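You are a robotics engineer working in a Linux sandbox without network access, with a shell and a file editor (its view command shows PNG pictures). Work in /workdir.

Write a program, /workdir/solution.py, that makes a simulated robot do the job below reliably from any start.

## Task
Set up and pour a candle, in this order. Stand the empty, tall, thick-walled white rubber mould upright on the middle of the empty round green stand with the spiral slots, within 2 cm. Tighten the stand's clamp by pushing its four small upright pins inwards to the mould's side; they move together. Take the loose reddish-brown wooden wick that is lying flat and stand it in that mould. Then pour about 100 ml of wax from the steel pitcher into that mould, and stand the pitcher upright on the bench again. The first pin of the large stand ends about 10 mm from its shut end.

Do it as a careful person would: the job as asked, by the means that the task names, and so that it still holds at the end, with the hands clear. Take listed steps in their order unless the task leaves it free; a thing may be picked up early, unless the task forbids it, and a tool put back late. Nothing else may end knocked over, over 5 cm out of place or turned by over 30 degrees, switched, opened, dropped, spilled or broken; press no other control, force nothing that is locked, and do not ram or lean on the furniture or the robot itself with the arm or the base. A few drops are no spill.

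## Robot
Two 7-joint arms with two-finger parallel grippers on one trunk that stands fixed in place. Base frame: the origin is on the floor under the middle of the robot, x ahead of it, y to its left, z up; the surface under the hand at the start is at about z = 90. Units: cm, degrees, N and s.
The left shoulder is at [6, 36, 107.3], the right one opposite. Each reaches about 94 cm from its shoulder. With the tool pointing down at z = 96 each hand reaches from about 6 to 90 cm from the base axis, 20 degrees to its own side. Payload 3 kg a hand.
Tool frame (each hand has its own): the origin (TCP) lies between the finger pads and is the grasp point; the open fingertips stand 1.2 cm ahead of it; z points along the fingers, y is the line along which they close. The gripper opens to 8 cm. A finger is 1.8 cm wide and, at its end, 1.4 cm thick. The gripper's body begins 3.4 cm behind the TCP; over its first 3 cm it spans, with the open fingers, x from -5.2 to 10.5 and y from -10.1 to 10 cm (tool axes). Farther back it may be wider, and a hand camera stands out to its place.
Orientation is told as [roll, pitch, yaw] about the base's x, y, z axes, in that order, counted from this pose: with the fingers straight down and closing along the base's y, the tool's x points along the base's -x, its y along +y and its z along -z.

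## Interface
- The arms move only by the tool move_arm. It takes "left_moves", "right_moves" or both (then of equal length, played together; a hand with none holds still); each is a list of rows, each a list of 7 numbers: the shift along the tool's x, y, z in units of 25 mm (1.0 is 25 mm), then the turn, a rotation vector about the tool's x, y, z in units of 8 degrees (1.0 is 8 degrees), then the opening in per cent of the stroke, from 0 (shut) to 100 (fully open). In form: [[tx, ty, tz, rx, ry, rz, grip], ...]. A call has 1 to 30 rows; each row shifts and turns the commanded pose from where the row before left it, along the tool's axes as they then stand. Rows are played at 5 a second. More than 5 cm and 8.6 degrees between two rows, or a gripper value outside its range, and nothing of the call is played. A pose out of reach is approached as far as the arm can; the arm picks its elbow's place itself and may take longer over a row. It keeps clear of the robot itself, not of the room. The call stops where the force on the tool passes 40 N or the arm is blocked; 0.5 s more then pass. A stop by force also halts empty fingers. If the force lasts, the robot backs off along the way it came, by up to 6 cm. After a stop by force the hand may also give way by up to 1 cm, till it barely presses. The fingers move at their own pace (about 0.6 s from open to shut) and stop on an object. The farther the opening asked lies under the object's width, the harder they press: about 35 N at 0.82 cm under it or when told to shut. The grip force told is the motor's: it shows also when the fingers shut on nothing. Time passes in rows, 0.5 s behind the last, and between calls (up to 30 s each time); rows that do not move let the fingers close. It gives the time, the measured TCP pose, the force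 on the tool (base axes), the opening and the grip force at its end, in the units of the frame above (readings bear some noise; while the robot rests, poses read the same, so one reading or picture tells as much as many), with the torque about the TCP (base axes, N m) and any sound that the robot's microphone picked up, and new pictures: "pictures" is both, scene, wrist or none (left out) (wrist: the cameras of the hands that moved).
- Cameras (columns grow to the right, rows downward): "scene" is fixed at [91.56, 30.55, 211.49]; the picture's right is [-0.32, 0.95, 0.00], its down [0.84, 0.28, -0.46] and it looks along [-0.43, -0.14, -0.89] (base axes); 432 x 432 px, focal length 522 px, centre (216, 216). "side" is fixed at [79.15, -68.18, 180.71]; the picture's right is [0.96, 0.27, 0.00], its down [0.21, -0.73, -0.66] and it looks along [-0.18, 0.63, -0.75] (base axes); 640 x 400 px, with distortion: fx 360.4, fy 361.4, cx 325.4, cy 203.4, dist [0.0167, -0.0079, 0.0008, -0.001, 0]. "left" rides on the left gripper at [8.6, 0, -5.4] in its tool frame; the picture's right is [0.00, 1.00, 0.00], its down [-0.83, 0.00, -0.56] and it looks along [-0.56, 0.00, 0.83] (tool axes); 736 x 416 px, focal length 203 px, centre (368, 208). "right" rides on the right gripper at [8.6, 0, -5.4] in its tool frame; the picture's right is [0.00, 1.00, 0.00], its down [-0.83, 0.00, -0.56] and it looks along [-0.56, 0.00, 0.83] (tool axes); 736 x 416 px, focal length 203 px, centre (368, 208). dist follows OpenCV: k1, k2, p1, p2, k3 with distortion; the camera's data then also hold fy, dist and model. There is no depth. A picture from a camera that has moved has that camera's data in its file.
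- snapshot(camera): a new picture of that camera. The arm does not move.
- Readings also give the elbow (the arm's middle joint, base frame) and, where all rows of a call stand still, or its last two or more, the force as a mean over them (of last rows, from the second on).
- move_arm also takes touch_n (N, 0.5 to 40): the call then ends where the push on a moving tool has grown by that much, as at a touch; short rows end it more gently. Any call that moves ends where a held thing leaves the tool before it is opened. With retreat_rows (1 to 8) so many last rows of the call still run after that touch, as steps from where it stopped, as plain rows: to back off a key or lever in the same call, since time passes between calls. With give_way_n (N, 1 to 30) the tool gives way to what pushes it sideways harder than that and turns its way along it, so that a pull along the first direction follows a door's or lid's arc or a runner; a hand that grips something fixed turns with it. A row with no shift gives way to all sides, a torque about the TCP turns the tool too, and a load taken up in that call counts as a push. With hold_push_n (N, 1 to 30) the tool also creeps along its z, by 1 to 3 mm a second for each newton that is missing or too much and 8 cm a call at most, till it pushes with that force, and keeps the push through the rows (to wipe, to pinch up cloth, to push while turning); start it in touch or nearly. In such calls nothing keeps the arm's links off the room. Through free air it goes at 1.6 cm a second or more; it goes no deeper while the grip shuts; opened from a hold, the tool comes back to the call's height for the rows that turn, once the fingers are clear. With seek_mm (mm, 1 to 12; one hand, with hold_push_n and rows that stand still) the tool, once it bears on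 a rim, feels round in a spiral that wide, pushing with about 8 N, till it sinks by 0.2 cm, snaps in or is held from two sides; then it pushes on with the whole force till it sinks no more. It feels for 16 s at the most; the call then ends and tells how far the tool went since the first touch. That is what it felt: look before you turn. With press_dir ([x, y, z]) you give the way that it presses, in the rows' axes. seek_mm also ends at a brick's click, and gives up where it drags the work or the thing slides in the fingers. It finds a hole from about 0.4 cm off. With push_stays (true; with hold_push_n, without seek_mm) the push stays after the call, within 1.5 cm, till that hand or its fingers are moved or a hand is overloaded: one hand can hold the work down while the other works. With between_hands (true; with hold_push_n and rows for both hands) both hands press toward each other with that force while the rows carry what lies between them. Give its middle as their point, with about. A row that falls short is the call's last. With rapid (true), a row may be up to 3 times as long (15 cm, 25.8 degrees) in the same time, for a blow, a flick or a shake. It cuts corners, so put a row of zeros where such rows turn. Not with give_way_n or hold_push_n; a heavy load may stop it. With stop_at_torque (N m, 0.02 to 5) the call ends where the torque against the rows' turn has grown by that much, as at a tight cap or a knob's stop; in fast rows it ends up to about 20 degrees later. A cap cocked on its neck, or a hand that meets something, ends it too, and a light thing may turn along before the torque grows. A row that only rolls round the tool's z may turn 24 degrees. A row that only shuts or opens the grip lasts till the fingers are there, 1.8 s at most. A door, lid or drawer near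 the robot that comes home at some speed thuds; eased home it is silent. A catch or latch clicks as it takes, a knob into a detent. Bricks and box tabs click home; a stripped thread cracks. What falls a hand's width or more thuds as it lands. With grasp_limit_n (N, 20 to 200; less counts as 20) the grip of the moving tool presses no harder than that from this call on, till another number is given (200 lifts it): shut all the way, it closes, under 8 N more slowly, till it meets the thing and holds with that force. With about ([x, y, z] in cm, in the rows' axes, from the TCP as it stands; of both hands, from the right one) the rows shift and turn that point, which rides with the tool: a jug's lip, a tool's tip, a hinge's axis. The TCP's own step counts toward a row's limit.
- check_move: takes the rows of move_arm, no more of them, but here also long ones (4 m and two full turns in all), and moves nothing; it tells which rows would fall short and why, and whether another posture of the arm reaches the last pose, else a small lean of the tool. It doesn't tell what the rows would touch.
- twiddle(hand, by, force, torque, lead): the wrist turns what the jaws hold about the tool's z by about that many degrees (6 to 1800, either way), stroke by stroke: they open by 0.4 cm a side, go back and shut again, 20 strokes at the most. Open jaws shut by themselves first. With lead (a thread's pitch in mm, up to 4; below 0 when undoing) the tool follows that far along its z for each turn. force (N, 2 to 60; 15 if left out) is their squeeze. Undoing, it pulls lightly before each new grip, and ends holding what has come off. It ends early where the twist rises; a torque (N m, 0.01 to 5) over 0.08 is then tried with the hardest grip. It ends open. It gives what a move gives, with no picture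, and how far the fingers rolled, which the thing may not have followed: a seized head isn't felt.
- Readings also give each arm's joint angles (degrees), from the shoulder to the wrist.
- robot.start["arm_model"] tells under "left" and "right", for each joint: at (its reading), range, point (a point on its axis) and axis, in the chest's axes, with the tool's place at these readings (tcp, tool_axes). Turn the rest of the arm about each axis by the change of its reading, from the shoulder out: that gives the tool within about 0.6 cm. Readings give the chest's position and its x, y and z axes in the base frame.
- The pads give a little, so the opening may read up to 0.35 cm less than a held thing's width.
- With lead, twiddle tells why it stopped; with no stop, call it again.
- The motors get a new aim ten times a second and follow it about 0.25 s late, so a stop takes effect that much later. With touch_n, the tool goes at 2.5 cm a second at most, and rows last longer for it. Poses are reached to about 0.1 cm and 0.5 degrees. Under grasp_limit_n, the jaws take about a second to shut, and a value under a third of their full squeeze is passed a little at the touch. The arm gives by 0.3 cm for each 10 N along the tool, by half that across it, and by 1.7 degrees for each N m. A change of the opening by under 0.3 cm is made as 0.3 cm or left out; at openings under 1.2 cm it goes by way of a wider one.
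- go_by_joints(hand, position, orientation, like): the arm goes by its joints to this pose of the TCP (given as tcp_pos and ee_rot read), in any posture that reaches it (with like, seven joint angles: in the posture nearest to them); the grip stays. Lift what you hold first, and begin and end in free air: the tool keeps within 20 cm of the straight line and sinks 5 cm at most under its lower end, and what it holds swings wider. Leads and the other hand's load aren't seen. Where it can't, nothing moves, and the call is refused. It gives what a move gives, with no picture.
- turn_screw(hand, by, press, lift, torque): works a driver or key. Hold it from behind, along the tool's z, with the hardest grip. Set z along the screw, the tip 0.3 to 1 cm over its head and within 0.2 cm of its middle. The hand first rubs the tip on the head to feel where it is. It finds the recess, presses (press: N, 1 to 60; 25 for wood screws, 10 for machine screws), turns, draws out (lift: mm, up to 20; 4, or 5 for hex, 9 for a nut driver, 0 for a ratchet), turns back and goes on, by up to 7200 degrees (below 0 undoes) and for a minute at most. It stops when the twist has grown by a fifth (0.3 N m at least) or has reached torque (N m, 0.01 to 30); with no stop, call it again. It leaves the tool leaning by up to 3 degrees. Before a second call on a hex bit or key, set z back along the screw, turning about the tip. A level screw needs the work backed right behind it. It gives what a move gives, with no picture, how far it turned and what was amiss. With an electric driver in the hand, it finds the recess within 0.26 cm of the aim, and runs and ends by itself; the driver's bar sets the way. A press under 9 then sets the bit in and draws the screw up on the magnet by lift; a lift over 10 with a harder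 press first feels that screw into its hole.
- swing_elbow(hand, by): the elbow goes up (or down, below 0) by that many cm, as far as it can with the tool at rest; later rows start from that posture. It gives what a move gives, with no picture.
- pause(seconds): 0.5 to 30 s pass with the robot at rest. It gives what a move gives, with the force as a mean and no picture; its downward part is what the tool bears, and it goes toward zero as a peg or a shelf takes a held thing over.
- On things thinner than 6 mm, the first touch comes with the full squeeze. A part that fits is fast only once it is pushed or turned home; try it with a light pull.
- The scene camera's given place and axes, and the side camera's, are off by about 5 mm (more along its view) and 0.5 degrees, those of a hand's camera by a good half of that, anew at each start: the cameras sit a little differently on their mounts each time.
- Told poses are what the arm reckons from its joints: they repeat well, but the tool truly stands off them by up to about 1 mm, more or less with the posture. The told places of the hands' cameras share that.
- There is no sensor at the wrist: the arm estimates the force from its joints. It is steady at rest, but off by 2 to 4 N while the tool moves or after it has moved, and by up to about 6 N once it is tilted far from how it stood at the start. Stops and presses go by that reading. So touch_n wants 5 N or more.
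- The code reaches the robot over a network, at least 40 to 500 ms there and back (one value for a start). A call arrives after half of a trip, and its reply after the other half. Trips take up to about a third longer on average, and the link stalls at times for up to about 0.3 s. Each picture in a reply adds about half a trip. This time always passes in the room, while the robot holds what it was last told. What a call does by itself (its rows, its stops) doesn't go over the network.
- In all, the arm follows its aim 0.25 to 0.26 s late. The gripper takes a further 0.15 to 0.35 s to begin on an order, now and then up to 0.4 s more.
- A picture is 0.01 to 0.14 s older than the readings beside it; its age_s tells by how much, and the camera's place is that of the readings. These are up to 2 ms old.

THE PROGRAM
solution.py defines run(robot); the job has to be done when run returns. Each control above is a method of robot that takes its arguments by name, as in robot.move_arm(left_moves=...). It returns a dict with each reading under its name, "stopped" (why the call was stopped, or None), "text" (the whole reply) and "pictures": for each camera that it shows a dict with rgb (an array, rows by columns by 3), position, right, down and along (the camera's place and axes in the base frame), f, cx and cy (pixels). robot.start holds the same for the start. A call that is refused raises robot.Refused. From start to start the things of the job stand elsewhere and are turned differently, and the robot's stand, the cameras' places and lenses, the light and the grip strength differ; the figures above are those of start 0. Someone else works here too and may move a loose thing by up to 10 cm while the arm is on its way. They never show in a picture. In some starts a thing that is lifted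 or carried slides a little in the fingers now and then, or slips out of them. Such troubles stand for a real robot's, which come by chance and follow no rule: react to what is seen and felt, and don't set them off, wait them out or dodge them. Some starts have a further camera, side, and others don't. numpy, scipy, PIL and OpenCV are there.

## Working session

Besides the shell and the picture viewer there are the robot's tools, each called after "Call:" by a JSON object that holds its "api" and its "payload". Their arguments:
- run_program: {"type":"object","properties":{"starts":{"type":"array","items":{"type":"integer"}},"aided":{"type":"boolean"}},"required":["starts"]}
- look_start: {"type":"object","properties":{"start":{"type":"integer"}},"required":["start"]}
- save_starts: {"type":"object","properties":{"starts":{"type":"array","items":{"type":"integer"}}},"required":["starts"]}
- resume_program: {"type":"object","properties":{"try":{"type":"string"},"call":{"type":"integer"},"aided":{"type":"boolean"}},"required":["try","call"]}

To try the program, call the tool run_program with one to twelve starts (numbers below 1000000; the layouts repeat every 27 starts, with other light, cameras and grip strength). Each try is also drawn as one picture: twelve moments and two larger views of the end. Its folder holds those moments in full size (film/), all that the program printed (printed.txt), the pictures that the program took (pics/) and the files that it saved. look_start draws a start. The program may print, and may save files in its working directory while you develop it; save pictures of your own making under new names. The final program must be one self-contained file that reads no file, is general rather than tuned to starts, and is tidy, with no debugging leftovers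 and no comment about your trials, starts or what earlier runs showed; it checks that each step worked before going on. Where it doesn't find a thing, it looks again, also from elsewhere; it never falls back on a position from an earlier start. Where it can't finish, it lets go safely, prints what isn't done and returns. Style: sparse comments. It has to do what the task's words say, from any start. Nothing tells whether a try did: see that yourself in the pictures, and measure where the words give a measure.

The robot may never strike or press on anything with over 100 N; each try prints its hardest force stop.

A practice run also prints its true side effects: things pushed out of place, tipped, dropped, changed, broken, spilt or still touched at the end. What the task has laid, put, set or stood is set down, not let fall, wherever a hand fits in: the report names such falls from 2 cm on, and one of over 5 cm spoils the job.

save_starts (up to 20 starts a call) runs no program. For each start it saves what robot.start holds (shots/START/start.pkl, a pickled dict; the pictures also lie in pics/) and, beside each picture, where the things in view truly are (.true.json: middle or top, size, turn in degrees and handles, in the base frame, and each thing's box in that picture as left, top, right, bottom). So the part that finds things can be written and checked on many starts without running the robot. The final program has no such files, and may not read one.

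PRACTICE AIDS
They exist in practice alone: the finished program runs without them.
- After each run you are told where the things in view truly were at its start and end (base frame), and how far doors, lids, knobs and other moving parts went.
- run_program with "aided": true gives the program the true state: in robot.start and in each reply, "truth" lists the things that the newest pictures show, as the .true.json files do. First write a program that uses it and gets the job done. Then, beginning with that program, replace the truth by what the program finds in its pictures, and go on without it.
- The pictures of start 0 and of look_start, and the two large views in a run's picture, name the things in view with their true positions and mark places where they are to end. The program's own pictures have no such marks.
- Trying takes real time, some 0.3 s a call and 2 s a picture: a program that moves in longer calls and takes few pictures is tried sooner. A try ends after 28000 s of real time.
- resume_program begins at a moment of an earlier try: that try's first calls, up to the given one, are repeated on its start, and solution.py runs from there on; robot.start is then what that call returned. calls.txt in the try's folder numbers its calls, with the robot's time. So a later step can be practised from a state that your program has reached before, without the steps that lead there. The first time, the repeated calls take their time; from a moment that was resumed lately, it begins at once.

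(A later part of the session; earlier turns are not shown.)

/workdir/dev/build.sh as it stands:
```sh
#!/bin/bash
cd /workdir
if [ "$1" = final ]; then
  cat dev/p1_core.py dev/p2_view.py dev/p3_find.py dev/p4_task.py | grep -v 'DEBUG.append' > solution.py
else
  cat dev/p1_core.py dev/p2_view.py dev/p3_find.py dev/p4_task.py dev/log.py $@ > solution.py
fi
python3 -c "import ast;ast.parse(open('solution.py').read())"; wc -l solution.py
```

```bash
cd /workdir; cat dev/p2_view.py dev/p3_find.py
```

```text
def chords(points):
    return np.stack([points[:-1], points[1:]], axis=1)


def line(a, b, parts):
    return chords(np.linspace(a, b, parts + 1))


def circle(radius, z, start=0.0, end=360.0, parts=40):
    a = np.radians(np.linspace(start, end, parts + 1))
    return np.stack([radius * np.cos(a), radius * np.sin(a), np.full_like(a, z)], axis=1)


def grain_of(image, blur):
    """Direction of the edges as a vector of twice their angle, as long as they are distinct."""
    soft = cv2.GaussianBlur(image, (0, 0), blur)
    gx, gy = (cv2.Sobel(soft, cv2.CV_32F, *d, scale=0.125) for d in ((1, 0), (0, 1)))
    field = cv2.GaussianBlur(np.dstack([(gx * gx - gy * gy).mean(axis=2), (2 * gx * gy).mean(axis=2)]), (0, 0), 0.7)
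    change = np.sqrt(np.linalg.norm(field, axis=2, keepdims=True)) + 1e-3
    return field / (change * (change + 2.0))


class View:
    """A picture of a hand camera, with the camera's pose in the base frame."""

    def __init__(self, picture, p, R, width, mount):
        self.picture, self.p, self.R, self.width = picture, p, R, width
        self.rgb = cv2.GaussianBlur(picture["rgb"].astype(np.float32), (0, 0), 0.7)
        self.place(mount)
        self.clear = self.beside_hand()
        self.grain = grain_of(self.rgb, 0.7)
        self.white = self.bench_colour()

    def place(self, mount):
        self.at = self.p + self.R @ (CAMERA_AT + mount[:3])
        self.axes = self.R @ CAMERA_AXES @ Rotation.from_rotvec(mount[3:]).as_matrix()

    def pixels(self, points):
        q = (points - self.at) @ self.axes
        depth = np.maximum(q[..., 2], 0.1)
        x, y = q[..., 0] / depth, q[..., 1] / depth
        c = self.picture
        if c.get("dist") is not None:
            k1, k2, p1, p2, k3 = c["dist"]
            r2 = np.minimum(x * x + y * y, 6.0)
            bend = 1.0 + r2 * (k1 + r2 * (k2 + r2 * k3))
            x, y = (x * bend + 2 * p1 * x * y + p2 * (r2 + 2 * x * x),
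                    y * bend + 2 * p2 * x * y + p1 * (r2 + 2 * y * y))
        return np.stack([c["cx"] - 0.5 + c["f"] * x, c["cy"] - 0.5 + c.get("fy", c["f"]) * y], axis=-1)

    def beside_hand(self):
        mask = np.ones(self.rgb.shape[:2], np.float32)
        half = self.width / 2.0
        tip = [(-0.1, 1.1), (1.5, 1.1), (1.55, -0.6), (-0.1, -0.6)]
        shank = [(0.75, -0.4), (1.6, -0.4), (2.85, -2.1), (2.85, -3.4), (1.25, -3.4), (1.25, -2.1)]
        solids = [[(x, side * (half + y), z) for x in (-1.0, 1.0) for y, z in outline]
                  for side in (-1, 1) for outline in (tip, shank)]
        solids.append([(x, y, -3.3) for x in (-9.0, 1.6) for y in (-25.0, 25.0)])
        for solid in solids:
            corners = self.pixels(self.p + np.array(solid) @ self.R.T)
            cv2.fillConvexPoly(mask, cv2.convexHull(np.round(corners).astype(np.int32)), 0.0)
        return cv2.erode(mask, np.ones((5, 5), np.uint8), borderValue=0)

    def bench_colour(self):
        colours = self.rgb[::4, ::4][self.clear[::4, ::4] > 0.5] + 2.0
        grey = colours.mean(axis=1)
        low, high = np.quantile(grey, [0.65, 0.95])
        return np.median(colours[(grey >= low) & (grey <= high)], axis=0)

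    def without(self, solid, window=None):
        """The same view with what lies behind a convex solid counted as hidden, except through a window in it."""
        hidden = np.zeros_like(self.clear)
        for points, value in ((solid, 1.0), (window, 0.0)):
            if points is not None:
                corners = np.clip(np.round(self.pixels(points)), -9000, 9000).astype(np.int32)
                cv2.fillConvexPoly(hidden, cv2.convexHull(corners), value)
        other = copy.copy(self)
        other.clear = self.clear * (1.0 - hidden)
        return other

    @staticmethod
    def sample(image, uv):
        flat = np.clip(uv, -9, 9000).reshape(-1, 2).astype(np.float32)
        padded = np.resize(flat, (-(-len(flat) // 1000) * 1000, 2)).reshape(-1, 1000, 2)
        values = cv2.remap(image, padded, None, cv2.INTER_LINEAR).reshape(-1, *image.shape[2:])
        return values[:len(flat)].reshape(uv.shape[:-1] + image.shape[2:])

    def colour(self, points):
        return self.sample(self.rgb, self.pixels(points))

    def shows(self, points):
        return self.sample(self.clear, self.pixels(points)) > 0.99

    def support(self, edges):
        """For each edge, how well the picture's own edges run along it (-1 to 1); NaN where hidden."""
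        uv = self.pixels(edges)
        dx, dy = np.moveaxis(uv[..., 1, :] - uv[..., 0, :], -1, 0)
        grain = self.sample(self.grain, uv.mean(axis=-2))
        along = (grain[..., 0] * (dy * dy - dx * dx) - grain[..., 1] * 2 * dx * dy) / (dx * dx + dy * dy + 1e-9)
        return np.where(self.sample(self.clear, uv.mean(axis=-2)) > 0.99, along, np.nan)

    def snap(self, edges, reach):
        """For each edge: the nearby pixel with the sharpest change across it, the normal, and the change."""
        a, b = self.pixels(edges).transpose(1, 0, 2)
        normal = (b - a)[:, ::-1] * [-1, 1] / (np.linalg.norm(b - a, axis=1, keepdims=True) + 1e-9)
        offsets = np.arange(-reach, reach + 0.01, 0.25)
        uv = np.linspace(a, b, 5, axis=1)[:, None] + (offsets[:, None] * normal[:, None])[:, :, None]
        half = 0.75 * normal[:, None, None]
        change = np.linalg.norm((self.sample(self.rgb, uv + half) - self.sample(self.rgb, uv - half)).mean(axis=2), axis=2)
        inner = (change.argmax(axis=1) > 0) & (change.argmax(axis=1) < len(offsets) - 1)
        seen = self.sample(self.clear, uv).min(axis=(1, 2)) > 0.99
        return (a + b) / 2.0 + normal * peak(offsets, change)[:, None], normal, change.max(axis=1) * inner * seen


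def pad_edges(width):
    """Edges of the black finger pads in the tool frame, and a point inside each."""
    edges = []
    for side in (-1, 1):
        for a, b, inside in (((0.9, 0.916, 0.7), (0.9, 0.916, -0.35), (0.9, 0.5, 0.3)),
                             ((0.65, 0.848, -0.495), (-0.7, 0.848, -0.495), (0.0, 0.5, -0.495)),
                             ((0.9, 0.25, 0.948), (0.9, 0.8, 0.948), (0.9, 0.5, 0.3)),
                             ((-0.9, 0.3, -0.495), (-0.9, 0.8, -0.495), (0.0, 0.5, -0.495))):
            edges.append([(x, side * (width / 2.0 + y), z) for x, y, z in (a, b, inside)])
    return np.array(edges)


def calibrate(view):
    """How the camera sits on its mount (shift, rotation vector), from where the open pads show."""
    edges = view.p + pad_edges(view.width) @ view.R.T
    grey = view.rgb.mean(axis=2)

    def outline(mount):
        view.place(mount)
        a, b, inside = view.pixels(edges).transpose(1, 0, 2)
        out = (b - a)[:, ::-1] * [-1, 1] / np.linalg.norm(b - a, axis=1, keepdims=True)
        out *= np.sign(np.sum((a - inside) * out, axis=1, keepdims=True))
        return np.linspace(a, b, 8, axis=1), out[:, None]

    shifts = np.mgrid[-20:21, -20:21].reshape(2, -1).T
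    best, mount = -np.inf, np.zeros(6)
    for depth in np.arange(-1.05, 1.1, 0.15):
        trial = np.r_[CAMERA_AXES[:, 2] * depth, 0, 0, 0]
        uv, out = outline(trial)
        outer, inner, core = (view.sample(grey, uv + shifts[:, None, None] + k * out) for k in (2, -2, -4))
        score = (np.clip(outer - inner, -20, 50) - 0.3 * core).mean(axis=(1, 2))
        if score.max() > best:
            trial[:3] -= CAMERA_AXES[:, :2] @ shifts[score.argmax()] * (9.0 - depth) / view.picture["f"]
            best, mount = score.max(), trial
    offsets = np.linspace(-3.0, 3.0, 25)
    for _ in range(3):
        uv, out = outline(mount)
        across = uv + offsets[:, None, None, None] * out
        rise = (view.sample(grey, across + 0.75 * out) - view.sample(grey, across - 0.75 * out)).mean(axis=2).T
        found = uv.mean(axis=1) + out[:, 0] * peak(offsets, rise)[:, None]
        weight = np.clip(rise.max(axis=1) / 22.0, 0.0, 1.0) / 0.25

        def misfit(m):
            gap = np.sum((outline(m)[0].mean(axis=1) - found) * out[:, 0], axis=1)
            return np.r_[gap * weight, m[:3] / 0.3, m[3:] / np.radians(0.25)]

        mount = least_squares(misfit, mount, loss="soft_l1", x_scale=[1, 1, 1, 0.02, 0.02, 0.02]).x
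    view.place(mount)
    return mount


def peak(positions, profiles):
    """Centre of the highest crest of each row of profiles."""
    top = profiles.argmax(axis=1)
    near = np.abs(np.arange(len(positions)) - top[:, None]) <= 4
    crest = np.maximum(profiles - 0.8 * profiles.max(axis=1, keepdims=True), 0.0) * near + 1e-9 * near
    return crest @ positions / crest.sum(axis=1)


def fit(outline, guess, views, slack=None, reaches=(3.0, 2.0, 1.5)):
    """Moves the edges outline(x, view) onto those in the pictures. slack: how far each of x may stray."""
    guess = np.array(guess, float)
    slack = np.full(len(guess), 3.0) if slack is None else np.array(slack, float)
    x = guess
    for reach in reaches:
        marks = [view.snap(outline(x, view), reach) for view in views]

        def misfit(x):
            terms = [(x - guess) / slack]
            for view, (found, normal, change) in zip(views, marks):
                gap = np.sum((view.pixels(outline(x, view)).mean(axis=1) - found) * normal, axis=1)
                terms.append(np.arctan(gap / 0.7) * 2.0 * change / (change + 10.0))
            return np.concatenate(terms)

        x = least_squares(misfit, x, x_scale=np.minimum(slack, 3.0), max_nfev=12).x
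    return x


def climb(score, guess, spread, rounds=7, tries=300):
    """Random search with a shrinking spread; score takes rows of parameters."""
    rng = np.random.default_rng(0)
    best = np.array(guess, float)
    for i in range(rounds):
        trials = best + rng.normal(size=(tries, len(best))) * spread * 0.62 ** i
        trials[0] = best
        scores = score(trials)
        best = trials[scores.argmax()]
    return best, float(scores.max())


def track(scores, views, p, R, thing, spread):
    """Follows a thing that may have shifted and turned, by about spread, from its pose in the frame p, R; or None."""
    origin, axes = thing
    spread = np.array(spread)

    def poses(x):
        swing = Rotation.from_rotvec(x[:, 3:], degrees=True).as_matrix()
        return np.einsum("nij,nj->ni", swing, origin + x[:, :3]), swing @ axes

    def score(x):
        origins, frames = poses(x)
        return scores(views, p + origins @ R.T, R @ frames) - 0.006 * np.sum((x / spread) ** 2, axis=1)

    x, best = climb(score, np.zeros(6), spread, tries=1200)
    DEBUG.append(("track", scores.__name__[:3], r2(x), round(best, 2)))
    return tuple(part[0] for part in poses(x[None])) if best > 0.25 else None


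def agreement(views, edges_of):
    """Mean support of an outline in the pictures; hidden parts count as weak."""
    values = np.concatenate([view.support(edges_of(view)) for view in views], axis=-1)
    seen = np.isfinite(values).sum(axis=-1)
    return np.nansum(values, axis=-1) / np.maximum(seen, 0.6 * values.shape[-1])


def plane(middle, half, z, cell):
    """A square grid of level points; rows run along y, columns along x."""
    steps = np.arange(-half, half, cell)
    x, y = np.meshgrid(middle[0] + steps, middle[1] + steps)
    return np.dstack([x, y, np.full_like(x, z)])


def find_rings(views, middle, half, z, radii, count):
    """The likeliest places for level concentric circles at the height z."""
    cell = 0.15
    grid = plane(middle, half, z, cell)
    size = int(max(radii) / cell) + 4
    y, x = np.mgrid[-size:size + 1, -size:size + 1] * cell
    band = sum(np.exp(-((np.hypot(x, y) - r) / cell) ** 2) for r in radii).astype(np.float32)
    band /= band.sum()
    twice = (2.0 * np.arctan2(y, x)).astype(np.float32)
    total, weight = 0.0, 0.0
    for view in views:
        seen = view.shows(grid).astype(np.float32)
        grain = grain_of(view.colour(grid), 0.9) * seen[..., None]
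        total += cv2.filter2D(grain[..., 0], -1, band * np.cos(twice)) + cv2.filter2D(grain[..., 1], -1, band * np.sin(twice))
        weight += cv2.filter2D(seen, -1, band)
    score = total / np.maximum(weight, 0.6 * len(views))
    places = []
    for _ in range(count):
        spot = grid[np.unravel_index(score.argmax(), score.shape)]
        places.append(spot)
        score[np.linalg.norm(grid - spot, axis=2) < 1.5] = -1.0
    return places


def flanks(view, base, low_r, high_r, height):
    """Near part of the foot, and the two sides, of an upright round body."""
    toward, distance = bearing(view.at - base), apart(view.at, base)
    spread = max(np.degrees(np.arccos(min(low_r / max(distance, 0.1), 1.0))), 1.0)
    edges = [chords(base + circle(low_r, 0.1, toward - spread, toward + spread, 14))]
    if height > 2.0:
        for side in (heading(toward - spread), heading(toward + spread)):
            edges.append(line(base + low_r * side + 0.4 * UP, base + high_r * side + (height - 0.4) * UP, 6))
    return np.concatenate(edges) + (distance < 1.25 * low_r) * 1e4 * view.axes[:, 0]


def mould_edges(base, view):
    rims = [chords(base + circle(r, MOULD_H - 0.12)) for r in (MOULD_BORE, MOULD_R - 0.06)]
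    return np.concatenate(rims + [flanks(view, base, MOULD_R, MOULD_R, MOULD_H)])


def mould_solid(base):
    return base + np.concatenate([circle(MOULD_R + 0.15, z) for z in (0.0, MOULD_H)])


def stand_edges(top, view):
    return np.concatenate([chords(top + circle(STAND_R, 0.0, parts=60)),
                           flanks(view, level(top, BENCH), STAND_R, STAND_R, 0.0)])


def fit_level(edges_of, guess, views, **options):
    """Fits a round thing whose height is known."""
    xy = fit(lambda x, view: edges_of(level(x, guess[2]), view), guess[:2], views, **options)
    return level(xy, guess[2])


def tint(view, points):
    """Lightness, greenness and warmth at these points, relative to the bench's white; NaN where hidden."""
    red, green, blue = np.moveaxis(np.log((view.colour(points) + 2.0) / view.white), -1, 0)
    values = np.array([(red + green + blue) / 3.0, green - (red + blue) / 2.0, red - blue])
    return np.where(view.shows(points), values, np.nan)


def share(views, points, colour):
    """Which part of the points in view has this colour (the last axis counts the points)."""
    tints = np.concatenate([tint(view, points) for view in views], axis=-1)
    seen = np.isfinite(tints[0]).sum(axis=-1)
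    return colour(*tints).sum(axis=-1) / np.maximum(seen, 0.3 * points.shape[-2])


def rubber(light, green, warm):
    return (light > -0.8) & (np.abs(green) < 0.06) & (np.abs(warm) < 0.1)


def sage(light, green, warm):
    return (green > 0.04) & (green < 0.18) & (warm > 0.03) & (warm < 0.22)


def wood(light, green, warm):
    return (warm > 0.3) & (green < 0.06 * warm) & (green > -0.2 * warm) & (light > -1.9)


def olive(light, green, warm):
    return (light < -0.25) & (warm > 0.16) & (green > 0.1 * warm) & (green < 0.7 * warm)


def mould_score(base, views):
    top = base + np.concatenate([circle(r, MOULD_H) for r in (1.5, 3.9)])
    return float(agreement(views, lambda view: mould_edges(base, view)) * share(views, top, rubber))


def find_mould(views, middle, half, heights, least):
    """Centre of the foot of the empty, upright mould, or None."""
    bases = [fit_level(mould_edges, level(spot, z), views) for z in heights
             for spot in find_rings(views, middle, half, z + MOULD_H - 0.1, (MOULD_BORE, MOULD_R), 6)]
    scores = [mould_score(base, views) for base in bases]
    DEBUG.append(("mould", [(r2(b, 1), round(q, 2)) for b, q in zip(bases, scores) if q > 0.37]))
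    return bases[int(np.argmax(scores))] if max(scores) > least else None


def held_upright(edges_of, view, base):
    """Foot of an upright thing in the fingers that may have slid down from base, and how well it shows."""
    def score(foot):
        return float(agreement([view], lambda view: edges_of(foot, view)))

    guess = max((base - drop * UP for drop in np.arange(-0.4, 3.0, 0.1)), key=score)
    foot = fit(edges_of, guess, [view], slack=[0.5, 0.5, 0.5], reaches=(4.0, 2.5, 1.5))
    DEBUG.append(("held", r2(foot - base), round(score(foot), 2)))
    return foot, score(foot)


def stand_score(top, views):
    rim, outside = (share(views, top + circle(r, 0.0), sage) for r in (STAND_R - 0.35, STAND_R + 0.8))
    covered = share(views, top + circle(1.7, 0.0), lambda *tints: np.isfinite(tints[0]) & ~sage(*tints))
    return float(agreement(views, lambda view: stand_edges(top, view)) * (1.0 - covered) * max(rim - outside, 0.0))


def find_patch(views, middle, half, z, colour, inside, outside, angles=(0.0,)):
    """Place and angle at which the points inside have this colour and the points outside haven't."""
    cell = 0.2
    grid = plane(middle, half, z, cell)
    tints = np.stack([tint(view, grid) for view in views], axis=1)
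    mask = (colour(*tints).sum(axis=0) / np.maximum(np.isfinite(tints[0]).sum(axis=0), 1)).astype(np.float32)
    size = int(np.linalg.norm(outside, axis=1).max() / cell) + 2
    best = (-np.inf, None, None)
    for angle in angles:
        template = np.zeros((2 * size + 1, 2 * size + 1), np.float32)
        for points, weight in ((inside, 1.0), (outside, -1.0)):
            x, y, _ = np.round(turn("z", angle) @ points.T / cell).astype(int) + size
            np.add.at(template, (y, x), weight / len(points))
        score = cv2.filter2D(mask, -1, cv2.GaussianBlur(template, (0, 0), 0.8), borderType=cv2.BORDER_CONSTANT)
        if score.max() > best[0]:
            best = (score.max(), grid[np.unravel_index(score.argmax(), score.shape)], angle)
    return best[1:]


def find_stand(views, middle, half):
    """Centre of the top of the large stand, or None."""
    plate = np.concatenate([circle(1.9, 0.0), circle(STAND_R - 0.3, 0.0, parts=120)])
    spot, _ = find_patch(views, middle, half, STAND_TOP, sage, plate, circle(STAND_R + 0.5, 0.0, parts=120))
    top = fit_level(stand_edges, spot, views)
    DEBUG.append(("stand", r2(top), round(stand_score(top, views), 2)))
    return top if stand_score(top, views) > 0.25 else None


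def pin_likeness(view, points):
    """How much a pin's top, a bright steel ring round a dark socket, shows at each point."""
    light, green, _ = tint(view, points[..., None, :] + circle(0.32, 0.0, 0.0, 330.0, 11))
    contrast = np.quantile(light, 0.25, axis=-1) - tint(view, points)[0]
    return np.nan_to_num(np.tanh(2.0 * contrast) - 8.0 * green.mean(axis=-1), nan=-1.0)


def find_pins(view, top):
    """Bearing of one of the four pins of the empty stand."""
    angles, radii = np.arange(0.0, 360.0, 1.0), np.arange(3.2, 6.0, 0.05)
    ring = circle(1.0, 0.0, 0.0, 359.0, 359)
    likeness = pin_likeness(view, level(top, PIN_TOP) + radii[:, None, None] * ring).reshape(len(radii), 4, 90).mean(axis=1)
    i, j = np.unravel_index(likeness.argmax(), likeness.shape)
    DEBUG.append(("pins", r2(radii[i]), r2(likeness.max()), r2(angles[j])))
    return angles[j]


def find_pin(view, top, angle):
    """Centre of the top of the pin at about this bearing, or None."""
    along, across = np.meshgrid(np.arange(4.2, 6.1, 0.025), np.arange(-0.7, 0.7, 0.025))
    points = level(top, PIN_TOP) + along[..., None] * heading(angle) + across[..., None] * heading(angle + 90.0)
    likeness = cv2.GaussianBlur(pin_likeness(view, points).astype(np.float32), (0, 0), 2.0)
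    DEBUG.append(("pin", r2(float(likeness.max()))))
    return points[np.unravel_index(likeness.argmax(), likeness.shape)] if likeness.max() > 0.05 else None


def wick_axes(angles):
    """Rows of heading, rise and roll to axes: along the wick from its foot, across its face, and its normal."""
    return Rotation.from_euler("ZYX", angles * [1, -1, 1], degrees=True).as_matrix()


def redness(view, points):
    _, green, warm = tint(view, points)
    return warm / 2.0 - green


def wick_scores(views, middles, axes):
    """How well wicks at these poses match: a reddish ridge that ends where it should, and a foot plate."""
    along, across = axes[:, None, :, 0], axes[:, None, :, 1]
    spots = middles[:, None] + along * (np.r_[0.2, np.linspace(1.1, WICK_L - 0.25, 18), WICK_L + 0.3] - WICK_L / 2.0)[:, None]
    corners = np.array([(-WICK_L / 2.0, y * FOOT_W / 2.0, z * FOOT_T / 2.0) for y, z in ((-1, -1), (1, -1), (1, 1), (-1, 1), (-1, -1))])
    plates = middles[:, None, None] + np.einsum("nij,ekj->neki", axes, chords(corners))
    ridges, ends = [], []
    for view in views:
        side = np.cross(along, spots - view.at)
        side /= np.linalg.norm(side, axis=2, keepdims=True)
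        half = WICK_W / 2.0 * np.abs(np.sum(across * side, axis=2, keepdims=True))
        margin = 0.1 + 2.5 * np.linalg.norm(spots - view.at, axis=2, keepdims=True) / view.picture["f"]
        inner = [redness(view, spots + k * 0.7 * half * side) for k in (-1, 1)]
        outer = [redness(view, spots + k * (half + margin) * side) for k in (-1, 1)]
        ridge = np.tanh((np.minimum(*inner) - np.maximum(np.fmax(*outer), -0.1)) / 0.15)
        ridge = np.where(np.isnan(ridge), np.tanh(np.minimum(*inner) / 0.25), ridge)
        ridges.append(ridge[:, 1:-1])
        ends.append(np.nan_to_num(np.maximum(ridge[:, [1, -2]], 0.0) - np.maximum(ridge[:, [0, -1]], 0.0)).mean(axis=1))
    ridges = np.concatenate(ridges, axis=1)
    body = np.nansum(ridges, axis=1) / np.maximum(np.isfinite(ridges).sum(axis=1), 0.7 * ridges.shape[1])
    return 0.75 * body + 0.12 * np.mean(ends, axis=0) + 0.13 * agreement(views, lambda view: plates)


def find_wick(views, middle, half, lying=None):
    """Middle and axes of the loose wick, or None. lying gives its height, rise and roll where they are known."""
    heights = [lying[0]] if lying else np.arange(BENCH + 0.3, BENCH + 15.0, 0.3)
    cloud = np.concatenate([plane(middle, half, z, 0.3).reshape(-1, 3) for z in heights])
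    cloud = cloud[sum(wood(*tint(view, cloud)) for view in views) >= (1 if lying else 2)]
    if len(cloud) < 8:
        return None
    rng = np.random.default_rng(0)
    a, b = cloud[rng.integers(len(cloud), size=(2, 200000))]
    pairs = np.flatnonzero(np.abs(np.linalg.norm(b - a, axis=1) - 7.0) < 4.5)[:5000 if lying else 20000]
    if not len(pairs):
        return None
    along = (b - a)[pairs] / np.linalg.norm((b - a)[pairs], axis=1, keepdims=True)
    trials = np.c_[(a + b)[pairs] / 2.0 + along * rng.normal(0.0, 2.0, (len(pairs), 1)),
                   np.degrees(np.arctan2(along[:, 1], along[:, 0])), np.degrees(np.arcsin(along[:, 2])),
                   rng.uniform(-90.0, 90.0, len(pairs))]
    if lying:
        trials[:, 4:] = lying[1:]

    def score(x):
        return wick_scores(views, x[:, :3], wick_axes(x[:, 3:]))

    spread = np.array([0.6, 0.6, 0.0, 4.0, 0.0, 0.0] if lying else [0.6, 0.6, 0.6, 4.0, 4.0, 30.0])
    x, _ = climb(score, trials[score(trials).argmax()], spread)
    other = np.r_[x[:3], x[3] + 180.0, lying[1] if lying else -x[4], -x[5]]
    other[:2] += 0.7 * wick_axes(x[3:])[:2, 0]
    results = [climb(score, guess, spread * 0.6) for guess in (x, other)]
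    x, best = max(results, key=lambda result: result[1])
    DEBUG.append(("wick", r2(x, 1), [round(r[1], 2) for r in results]))
    return (x[:3], wick_axes(x[3:])) if best > (0.6 if lying else 0.3) else None


def mouth(grow=0.0):
    """The pitcher's rim in its own frame: x towards the spout, z up from the middle of its foot."""
    angles = np.linspace(-180.0, 180.0, 73)
    radii = JUG_RIM_R + grow + (JUG_SPOUT - JUG_RIM_R) * np.exp(-(angles / 21.0) ** 2)
    return circle(1.0, 0.0, -180.0, 180.0, 72) * radii[:, None] + JUG_H * UP


def jug_scores(views, feet, axes):
    def placed(points):
        return feet[:, None] + np.einsum("nij,pj->npi", axes, points)

    rim = placed(mouth())
    colour = share(views, placed(mouth(-0.45)), olive) - share(views, placed(mouth(0.45)), olive)
    return 0.5 * colour + 0.5 * agreement(views, lambda view: np.stack([rim[:, :-1], rim[:, 1:]], axis=2))


def find_jug(views, middle, half):
    """Centre of the foot of the upright pitcher and the bearing of its spout, or None."""
    inside, outside = (np.concatenate([mouth(g) for g in grows]) - JUG_H * UP for grows in ((-0.4, -2.0), (0.5,)))
    spot, angle = find_patch(views, middle, half, BENCH + JUG_H, olive, inside, outside, np.arange(0.0, 360.0, 12.0))
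    x = fit(lambda x, view: chords(level(x, BENCH) + mouth() @ turn("z", x[2]).T), [*spot[:2], angle], views,
            slack=[3.0, 3.0, 30.0], reaches=(6.0, 3.0, 2.0, 1.5))
    foot = level(x, BENCH)
    score = jug_scores(views, foot[None], turn("z", x[2])[None])[0]
    DEBUG.append(("jug", r2(x), round(score, 2)))
    return (foot, wrap(x[2])) if score > 0.55 else None


def far_wall(view, base):
    """Heights inside the mould, and the red of its far wall there on both sides of the wick."""
    heights = np.arange(base[2] + MOULD_H - 0.5, base[2] - 0.7, -0.04)
    ring = np.array([heading(bearing(base - view.at) + a) for a in np.r_[-36:-18:2, 20:38:2]]) * (MOULD_BORE - 0.03)
    return heights, np.log(view.colour(level(base, 0.0) + ring + heights[:, None, None] * UP)[..., 0] + 1.0)


def wax_in(view, empty, base):
    """Millilitres in the mould, from the height at which its wall turns darker than in the empty view."""
    heights, red = far_wall(view, base)
    change = np.median(red - far_wall(empty, base)[1], axis=1)
    steps = change[:-6] - change[6:]
    depth = heights[steps.argmax() + 3] - base[2] - MOULD_FLOOR - 0.15
    return max(depth * np.pi * (MOULD_BORE - 0.03) ** 2, 0.0) if steps.max() > 0.06 else 0.0
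```

```bash
cd /workdir; cat dev/fault.py dev/log.py dev/env.py dev/rep.py; ls runs | tail -20; for s in 20 21 22; do echo == $s; cut -c1-220 runs/022_start$s/dev.txt | grep -E 'FAULT|PRINT|NEAR' | head -40; done
```

```text
import os
PLAN = dict(FAULTS)
RNG = [None]
_follow2, _read = Arm.follow, Arm.read
def _truth(robot, name):
    for cam in ("scene", "right", "left"):
        for t in robot.snapshot(camera=cam).get("truth", []):
            if t["name"] == name and "centre" in t: return t["centre"], t.get("yaw"), t.get("tilt")
def _ff(self, way, step=3.5, spin=8.0, touch=None, **k):
    if RNG[0] is None: RNG[0] = np.random.default_rng(int(abs(self.robot.start["right_tcp_pos"][0]) * 100) + SEED)
    f = sys._getframe(1); names = []
    while f: names.append(f.f_code.co_name); f = f.f_back
    kind = None
    if self.grip == 0 and self.width > 0.02 and not touch and "set_down" not in names and not sys.exc_info()[0]:
        if "hand_over" in names and self.name == "right": kind = "wick_right"
        elif names[0] == "stand_wick" and self.name == "left": kind = "wick_left"
        elif "carry_mould" in names: kind = "mould"
        elif "carry_jug" in names: kind = "jug"
    rows = self.rows(way, step, spin)
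    if kind and PLAN.get(kind, 0) > 0 and len(rows) > 2 and RNG[0].random() < CHANCE.get(kind, 1):
        PLAN[kind] -= 1
        n = int(RNG[0].integers(1, len(rows) + 1)); w = self.width
        opened = [r[:6] + [min((w + 1.2) / 8 * 100, 100)] for r in (rows[n:n + 4] + [[0.0] * 7] * 4)[:4]]
        rest = rows[n + 4:] + [[0.0] * 7] * 3 if kind == "wick_left" else [[0.0] * 7] * 3
        seq = rows[:n] + opened + rest
        while seq: self.read(self.robot.move_arm(**{self.name + "_moves": seq[:30]})); seq = seq[30:]
        self.aim = (self.p, self.R)
        note("FAULT", kind, f"{n}/{len(rows)}", _truth(self.robot, {"w": "spare wooden wick", "m": "spare candle mould", "j": "steel pouring pitcher"}[kind[0]]))
        if kind != "wick_left": raise Trouble("injected slip")
        return False
    return _follow2(self, way, step, spin, touch, **k)
Arm.follow = _ff
def _attempt(self, step):
    if step.__name__ in SKIP: return
    for self.mishaps in range(12):
        try: return step()
        except (Trouble, self.robot.Refused) as trouble:
            note("PRINT again:", trouble); self.withdraw()
    raise Unfinished("12 times")
Job.attempt = _attempt
for _n in ("drag_wick", "take_by_tip", "hand_over"):
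    def _w(self, wick, _n=_n, _o=getattr(Job, _n)):
        note("PRINT", _n, r2(wick[0] - level(self.stand, 0), 1), r2(wick[1][:, 0]), "true", _truth(self.robot, "spare wooden wick")); return _o(self, wick)
    setattr(Job, _n, _w)


import pickle, sys
LOG = []
TAG = ["start"]
def _look(self, tag=None):
    r = self.robot.snapshot(camera=self.name)
    pic = r["pictures"][self.name]
    v = View(pic, self.p, self.R, self.width, self.mount)
    v.truth = {}
    for t in r.get("truth", []):
        v.truth[t["name"] + (" top" if "top" in t else "")] = t
    f = sys._getframe(1)
    names = []
    while f and len(names) < 3:
        names.append(f.f_code.co_name); f = f.f_back
    LOG.append(dict(tag=tag or "<".join(names), arm=self.name, p=self.p, R=self.R, width=self.width, mount=self.mount, truth=v.truth,
                    told=np.array(pic["position"]), age=pic.get("age_s")))
    pickle.dump(LOG, open("log.pkl", "wb"))
    return v
Arm.look = _look
import builtins
def note(*a):
    with open("dev.txt", "a") as f: builtins.print(*a, file=f)
ARMS = {}
_init, _follow = Arm.__init__, Arm.follow
def _i(self, robot, name): _init(self, robot, name); ARMS[name] = self
Arm.__init__ = _i
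_G = np.concatenate([np.stack(np.meshgrid(*[np.linspace(a, b, 7) for a, b in zip(*box)]), -1).reshape(-1, 3) for box in list(HAND_BOXES)])
def _f(self, way, *a, **k):
    o = ARMS.get("left" if self.name == "right" else "right")
    if o is not None:
        cloud = o.p + _G @ o.R.T; p, R = self.aim; worst = 99
        for q, Q in way:
            rv = Rotation.from_matrix(R.T @ Q).as_rotvec()
            for u in np.linspace(0, 1, 6): worst = min(worst, hand_clearance(p + (q - p) * u, R @ Rotation.from_rotvec(rv * u).as_matrix(), cloud, self.width))
            p, R = q, Q
        if worst < 3: note("NEAR other hand", round(worst, 1), self.name, np.round(way[-1][0], 1))
    return _follow(self, way, *a, **k)
Arm.follow = _f

def r2(a, n=2): return None if a is None else np.round(a, n).tolist()
class _D:
    def append(self, x): note(f"[{len(LOG)}]", *x)
DEBUG = _D()
def print(*a): builtins.print(*a); note("PRINT", *a)
import sys,os,glob,time
sys.path.insert(0,'/workdir/dev')
from data import *
for _f in ('p1_core','p2_view','p3_find'):
    if os.path.exists(f'/workdir/dev/{_f}.py'): exec(compile(open(f'/workdir/dev/{_f}.py').read(),_f,'exec'))
MOULD, STAND, WICK, JUG = "spare candle mould", "large centring stand", "spare wooden wick", "steel pouring pitcher"
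def view(e):
    v=View(picture(e),e['p'],e['R'],e['width'],e['mount']); v.truth=e['truth']; v.tag=e['tag']; v.file=e['file']; return v
def runs(*pats): return [r for p in pats for r in sorted(glob.glob(f'/workdir/runs/{p}')) if os.path.exists(r+'/log.pkl')]
def T(e,n): 
    t=(e['truth'] if isinstance(e,dict) else e.truth).get(n); return None if t is None else np.array(t['centre'],float)
def ortho(v,c,z,half=9,res=0.04):
    g=np.arange(-half,half,res); X,Y=np.meshgrid(-g,-g,indexing='ij')
    return v.colour(np.stack([c[0]+X,c[1]+Y,np.full_like(X,z)],-1))
def draw(v,edges,col=(255,0,0),im=None,k=1):
    im=np.ascontiguousarray(v.picture['rgb'].copy()) if im is None else im
    for a,b in v.pixels(edges): cv2.line(im,tuple(np.round(((a+.5)*k-.5)*16).astype(int).tolist()),tuple(np.round(((b+.5)*k-.5)*16).astype(int).tolist()),col,1,cv2.LINE_AA,4)
    return im
def zoom(v,edge_sets,centre,half=110,k=3):
    im=cv2.resize(v.picture['rgb'],None,fx=k,fy=k,interpolation=cv2.INTER_CUBIC)
    for e,c in zip(edge_sets,((255,0,0),(0,0,255),(0,200,0))): im=draw(v,e,c,im,k)
    u,w=(v.pixels(np.array(centre,float))*k).astype(int); im=cv2.copyMakeBorder(im,2000,2000,2000,2000,0)
    u,w=np.clip([u,w],-1000,3000)
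    return im[2000+w-half*k:2000+w+half*k,2000+u-half*k:2000+u+half*k]
DEBUG=[]
def TS(e):
    t=(e['truth'] if isinstance(e,dict) else e.truth).get(STAND+' top'); return None if t is None else np.array(t['top'],float)
def pick(L,tag,arm=None):
    o=[e for e in L if e['tag']==tag and (arm is None or e['arm']==arm)]; return o[-1] if o else None
def r2(a,n=2): return None if a is None else np.round(a,n).tolist()
import sys,glob,re
for pat in sys.argv[1:]:
  for r in sorted(glob.glob(f'/workdir/runs/{pat}'),key=lambda r:(r[:-0 or None].split('_')[0],int(r.split('start')[1]))):
    L=open(r+'/dev.txt').read().splitlines(); o=[]; wax=[]
    for l in L:
        if re.match(r'\[\d+\] wax [\d.]+ ',l): 
            t,m=l.split()[2:4]
            if int(m)>0: wax.append(f'{t}:{m}')
        elif re.search(r'PRINT|NEAR|offset|pin gap|track|at rest',l): o.append(re.sub(r'\s+',' ',l).replace(', ',','))
    print(r.split('/')[-1],' | '.join(o)); print('   wax',' '.join(wax))
018_start6
018_start7
018_start8
018_start9
019_start5
019_start7
020_start7
020_start8
020_start9
021_start12
021_start13
021_start14
021_start15
021_start16
021_start17
021_start18
021_start19
022_start20
022_start21
022_start22
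== 20
PRINT hand_over [-9.9, -7.8, 90.4] [0.01, 1.0, -0.05] true ([45.0, -2.6, 90.4], 0.0, 93)
FAULT wick_right 3/3 ([45.2, -2.9, 90.4], 4.0, 93)
PRINT again: injected slip
PRINT hand_over [-9.7, -8.0, 90.4] [-0.06, 1.0, -0.05] true ([45.2, -2.9, 90.4], 4.0, 93)
FAULT wick_right 3/11 ([45.1, -2.9, 90.4], 4.0, 93)
PRINT again: injected slip
PRINT hand_over [-9.8, -8.1, 90.4] [-0.07, 1.0, -0.05] true ([45.1, -2.9, 90.4], 4.0, 93)
FAULT wick_left 14/16 ([56.8, 6.0, 97.2], -48.0, 45)
PRINT again: the wick is not in the left hand
PRINT drag_wick [2.2, 1.2, 97.6] [-0.51, -0.49, -0.71] true ([56.8, 6.0, 97.2], -48.0, 45)
PRINT drag_wick [2.1, 1.3, 97.5] [-0.56, -0.46, -0.69] true ([56.6, 6.0, 97.1], -51.0, 46)
NEAR other hand 0.8 right [ 58.4   6.9 110. ]
PRINT again: the right arm stopped short (out of reach)
NEAR other hand 1.6 left [ 52.8  37.2 119.8]
NEAR other hand 1.8 right [ 58.4   6.3 112. ]
PRINT the right arm stopped short (out of reach)
NEAR other hand 1.7 left [ 52.9  37.  120. ]
NEAR other hand 1.8 right [ 50.9 -19.  112. ]
NEAR other hand 0.6 right [ 58.4   6.9 110.2]
PRINT again: the right arm stopped short (out of reach)
NEAR other hand 1.7 left [ 52.9  37.1 119.9]
NEAR other hand 1.8 right [ 58.4   6.3 112. ]
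PRINT the right arm stopped short (out of reach)
NEAR other hand 1.7 left [ 52.9  37.  120. ]
NEAR other hand 1.8 right [ 50.9 -19.  112. ]
PRINT drag_wick [4.1, 4.7, 99.5] [0.08, 0.81, -0.59] true ([56.5, 6.7, 97.2], -51.0, 44)
PRINT drag_wick [2.3, 1.2, 100.0] [-0.36, -0.93, -0.08] true ([56.3, 6.7, 97.1], -41.0, 45)
PRINT drag_wick [2.6, 2.6, 98.8] [-0.59, -0.43, -0.68] true ([56.2, 6.7, 97.0], -55.0, 46)
NEAR other hand 0.6 right [ 58.4   6.9 110.2]
PRINT again: the right arm stopped short (out of reach)
NEAR other hand 1.6 left [ 52.9  37.1 119.9]
NEAR other hand 1.7 right [ 58.4   6.4 112. ]
PRINT the right arm stopped short (out of reach)
NEAR other hand 1.7 left [ 52.9  37.  120. ]
NEAR other hand 1.8 right [ 50.9 -19.  112. ]
PRINT drag_wick [3.9, 4.5, 99.3] [0.11, 0.81, -0.58] true ([56.1, 6.7, 97.1], -54.0, 47)
NEAR other hand 0.0 right [ 58.9  14.5 105.2]
PRINT again: the right arm stopped short (out of reach)
PRINT the right arm stopped short (out of reach)
NEAR other hand 0.0 right [ 59.3  13.6 106.8]
== 21
PRINT hand_over [-10.0, -7.8, 90.4] [0.0, 1.0, -0.05] true ([45.0, -7.6, 90.4], 0.0, 93)
FAULT wick_left 8/14 ([51.4, -11.1, 96.3], 0.0, 0)
PRINT again: the wick is not in the left hand
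PRINT take_by_tip [-3.6, -11.1, 96.4] [0.0, 0.0, 1.0] true ([51.4, -11.1, 96.3], 0.0, 0)
FAULT wick_left 5/12 ([61.0, -11.6, 90.8], 171.0, 91)
PRINT again: the wick is not in the left hand
PRINT drag_wick [5.9, -11.6, 90.7] [0.98, -0.17, 0.02] true ([61.0, -11.6, 90.8], 171.0, 91)
PRINT again: the thing is no longer where it was
PRINT drag_wick [6.1, -11.6, 90.7] [0.98, -0.17, 0.05] true ([61.0, -11.7, 90.8], 172.0, 91)
PRINT drag_wick [6.1, -12.1, 90.7] [0.99, -0.14, 0.03] true ([61.1, -12.1, 90.8], 174.0, 91)
PRINT again: the thing is no longer where it was
PRINT again: the thing is no longer where it was
PRINT again: the thing is no longer where it was
PRINT again: the thing is no longer where it was
PRINT again: the thing is no longer where it was
PRINT again: the thing is no longer where it was
PRINT again: the thing is no longer where it was
PRINT again: the thing is no longer where it was
PRINT again: the thing is no longer where it was
PRINT Stopped, because 12 times. Not done: standing the wick in the mould; pouring and putting the pitcher back; the last check.
== 22
PRINT hand_over [-10.0, -7.7, 90.4] [0.01, 1.0, -0.05] true ([45.0, -7.6, 90.4], 0.0, 93)
PRINT Done; about 0 ml poured.
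```

```bash
cd /workdir; dev/build.sh final; grep -c DEBUG solution.py; cut -c1-200 runs/022_start21/dev.txt | sed -n 1,200p | grep -v -E 'stand |mould \[|held ' | head -70
```

```text
1257 solution.py
0
[4] jug [38.02, 36.33, 99.49] 0.88
[5] pins 5.65 0.44999998807907104 89.0
[12] resting [-0.04, -0.03, 0.0]
[13] offset [-0.06, -0.01, 0.0]
[14] wick [45.1, -7.9, 90.4, 89.7, -3.0, 0.0] [0.87, 0.68]
[15] wick [45.0, -7.8, 90.4, 89.8, -3.0, 0.0] [0.93, 0.72]
PRINT hand_over [-10.0, -7.8, 90.4] [0.0, 1.0, -0.05] true ([45.0, -7.6, 90.4], 0.0, 93)
[17] track wic [-0.51, -0.02, -0.05, -0.42, 0.87, -0.47] 0.63
FAULT wick_left 8/14 ([51.4, -11.1, 96.3], 0.0, 0)
[19] track wic [0.74, 0.01, 0.61, -0.23, 7.77, 0.2] -0.09
PRINT again: the wick is not in the left hand
[23] wick [51.4, -11.1, 96.4, 2.6, 90.0, 75.9] [0.75, 0.65]
PRINT take_by_tip [-3.6, -11.1, 96.4] [0.0, 0.0, 1.0] true ([51.4, -11.1, 96.3], 0.0, 0)
FAULT wick_left 5/12 ([61.0, -11.6, 90.8], 171.0, 91)
[25] track wic [0.69, 0.01, 0.77, -0.45, 7.34, 0.1] -0.09
PRINT again: the wick is not in the left hand
[29] wick [60.8, -11.6, 90.7, 350.0, 1.1, 101.4] [0.39, 0.4]
PRINT drag_wick [5.9, -11.6, 90.7] [0.98, -0.17, 0.02] true ([61.0, -11.6, 90.8], 171.0, 91)
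[33] wick [61.7, -11.9, 90.8, 171.0, -1.0, 80.7] [0.4, 0.39]
PRINT again: the thing is no longer where it was
[38] wick [61.0, -11.7, 90.7, -9.8, 2.9, -75.0] [0.4, 0.38]
PRINT drag_wick [6.1, -11.6, 90.7] [0.98, -0.17, 0.05] true ([61.0, -11.7, 90.8], 172.0, 91)
[42] wick [61.0, -12.2, 90.7, 351.9, 2.0, -82.9] [0.38, 0.39]
PRINT drag_wick [6.1, -12.1, 90.7] [0.99, -0.14, 0.03] true ([61.1, -12.1, 90.8], 174.0, 91)
[46] wick [62.5, -17.7, 90.8, 7.9, -0.8, 68.1] [0.54, 0.48]
PRINT again: the thing is no longer where it was
[51] wick [62.3, -17.5, 91.1, 8.1, -0.7, 70.3] [0.51, 0.45]
PRINT again: the thing is no longer where it was
[56] wick [62.4, -17.7, 90.9, 7.1, -2.2, 66.6] [0.53, 0.47]
PRINT again: the thing is no longer where it was
[61] wick [62.4, -17.7, 90.9, 7.3, -1.8, 69.9] [0.54, 0.48]
PRINT again: the thing is no longer where it was
[66] wick [62.4, -17.7, 90.9, 7.3, -1.9, 66.3] [0.52, 0.46]
PRINT again: the thing is no longer where it was
[71] wick [62.3, -17.7, 90.9, 7.1, -2.1, 67.2] [0.52, 0.45]
PRINT again: the thing is no longer where it was
[76] wick [62.5, -17.7, 91.0, 7.4, -1.7, 70.1] [0.5, 0.46]
PRINT again: the thing is no longer where it was
[81] wick [62.5, -17.7, 90.8, 8.1, -0.7, 75.1] [0.55, 0.49]
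PRINT again: the thing is no longer where it was
[86] wick [62.4, -17.7, 90.8, 7.5, -1.4, 70.8] [0.53, 0.49]
PRINT again: the thing is no longer where it was
PRINT Stopped, because 12 times. Not done: standing the wick in the mould; pouring and putting the pitcher back; the last check.
```

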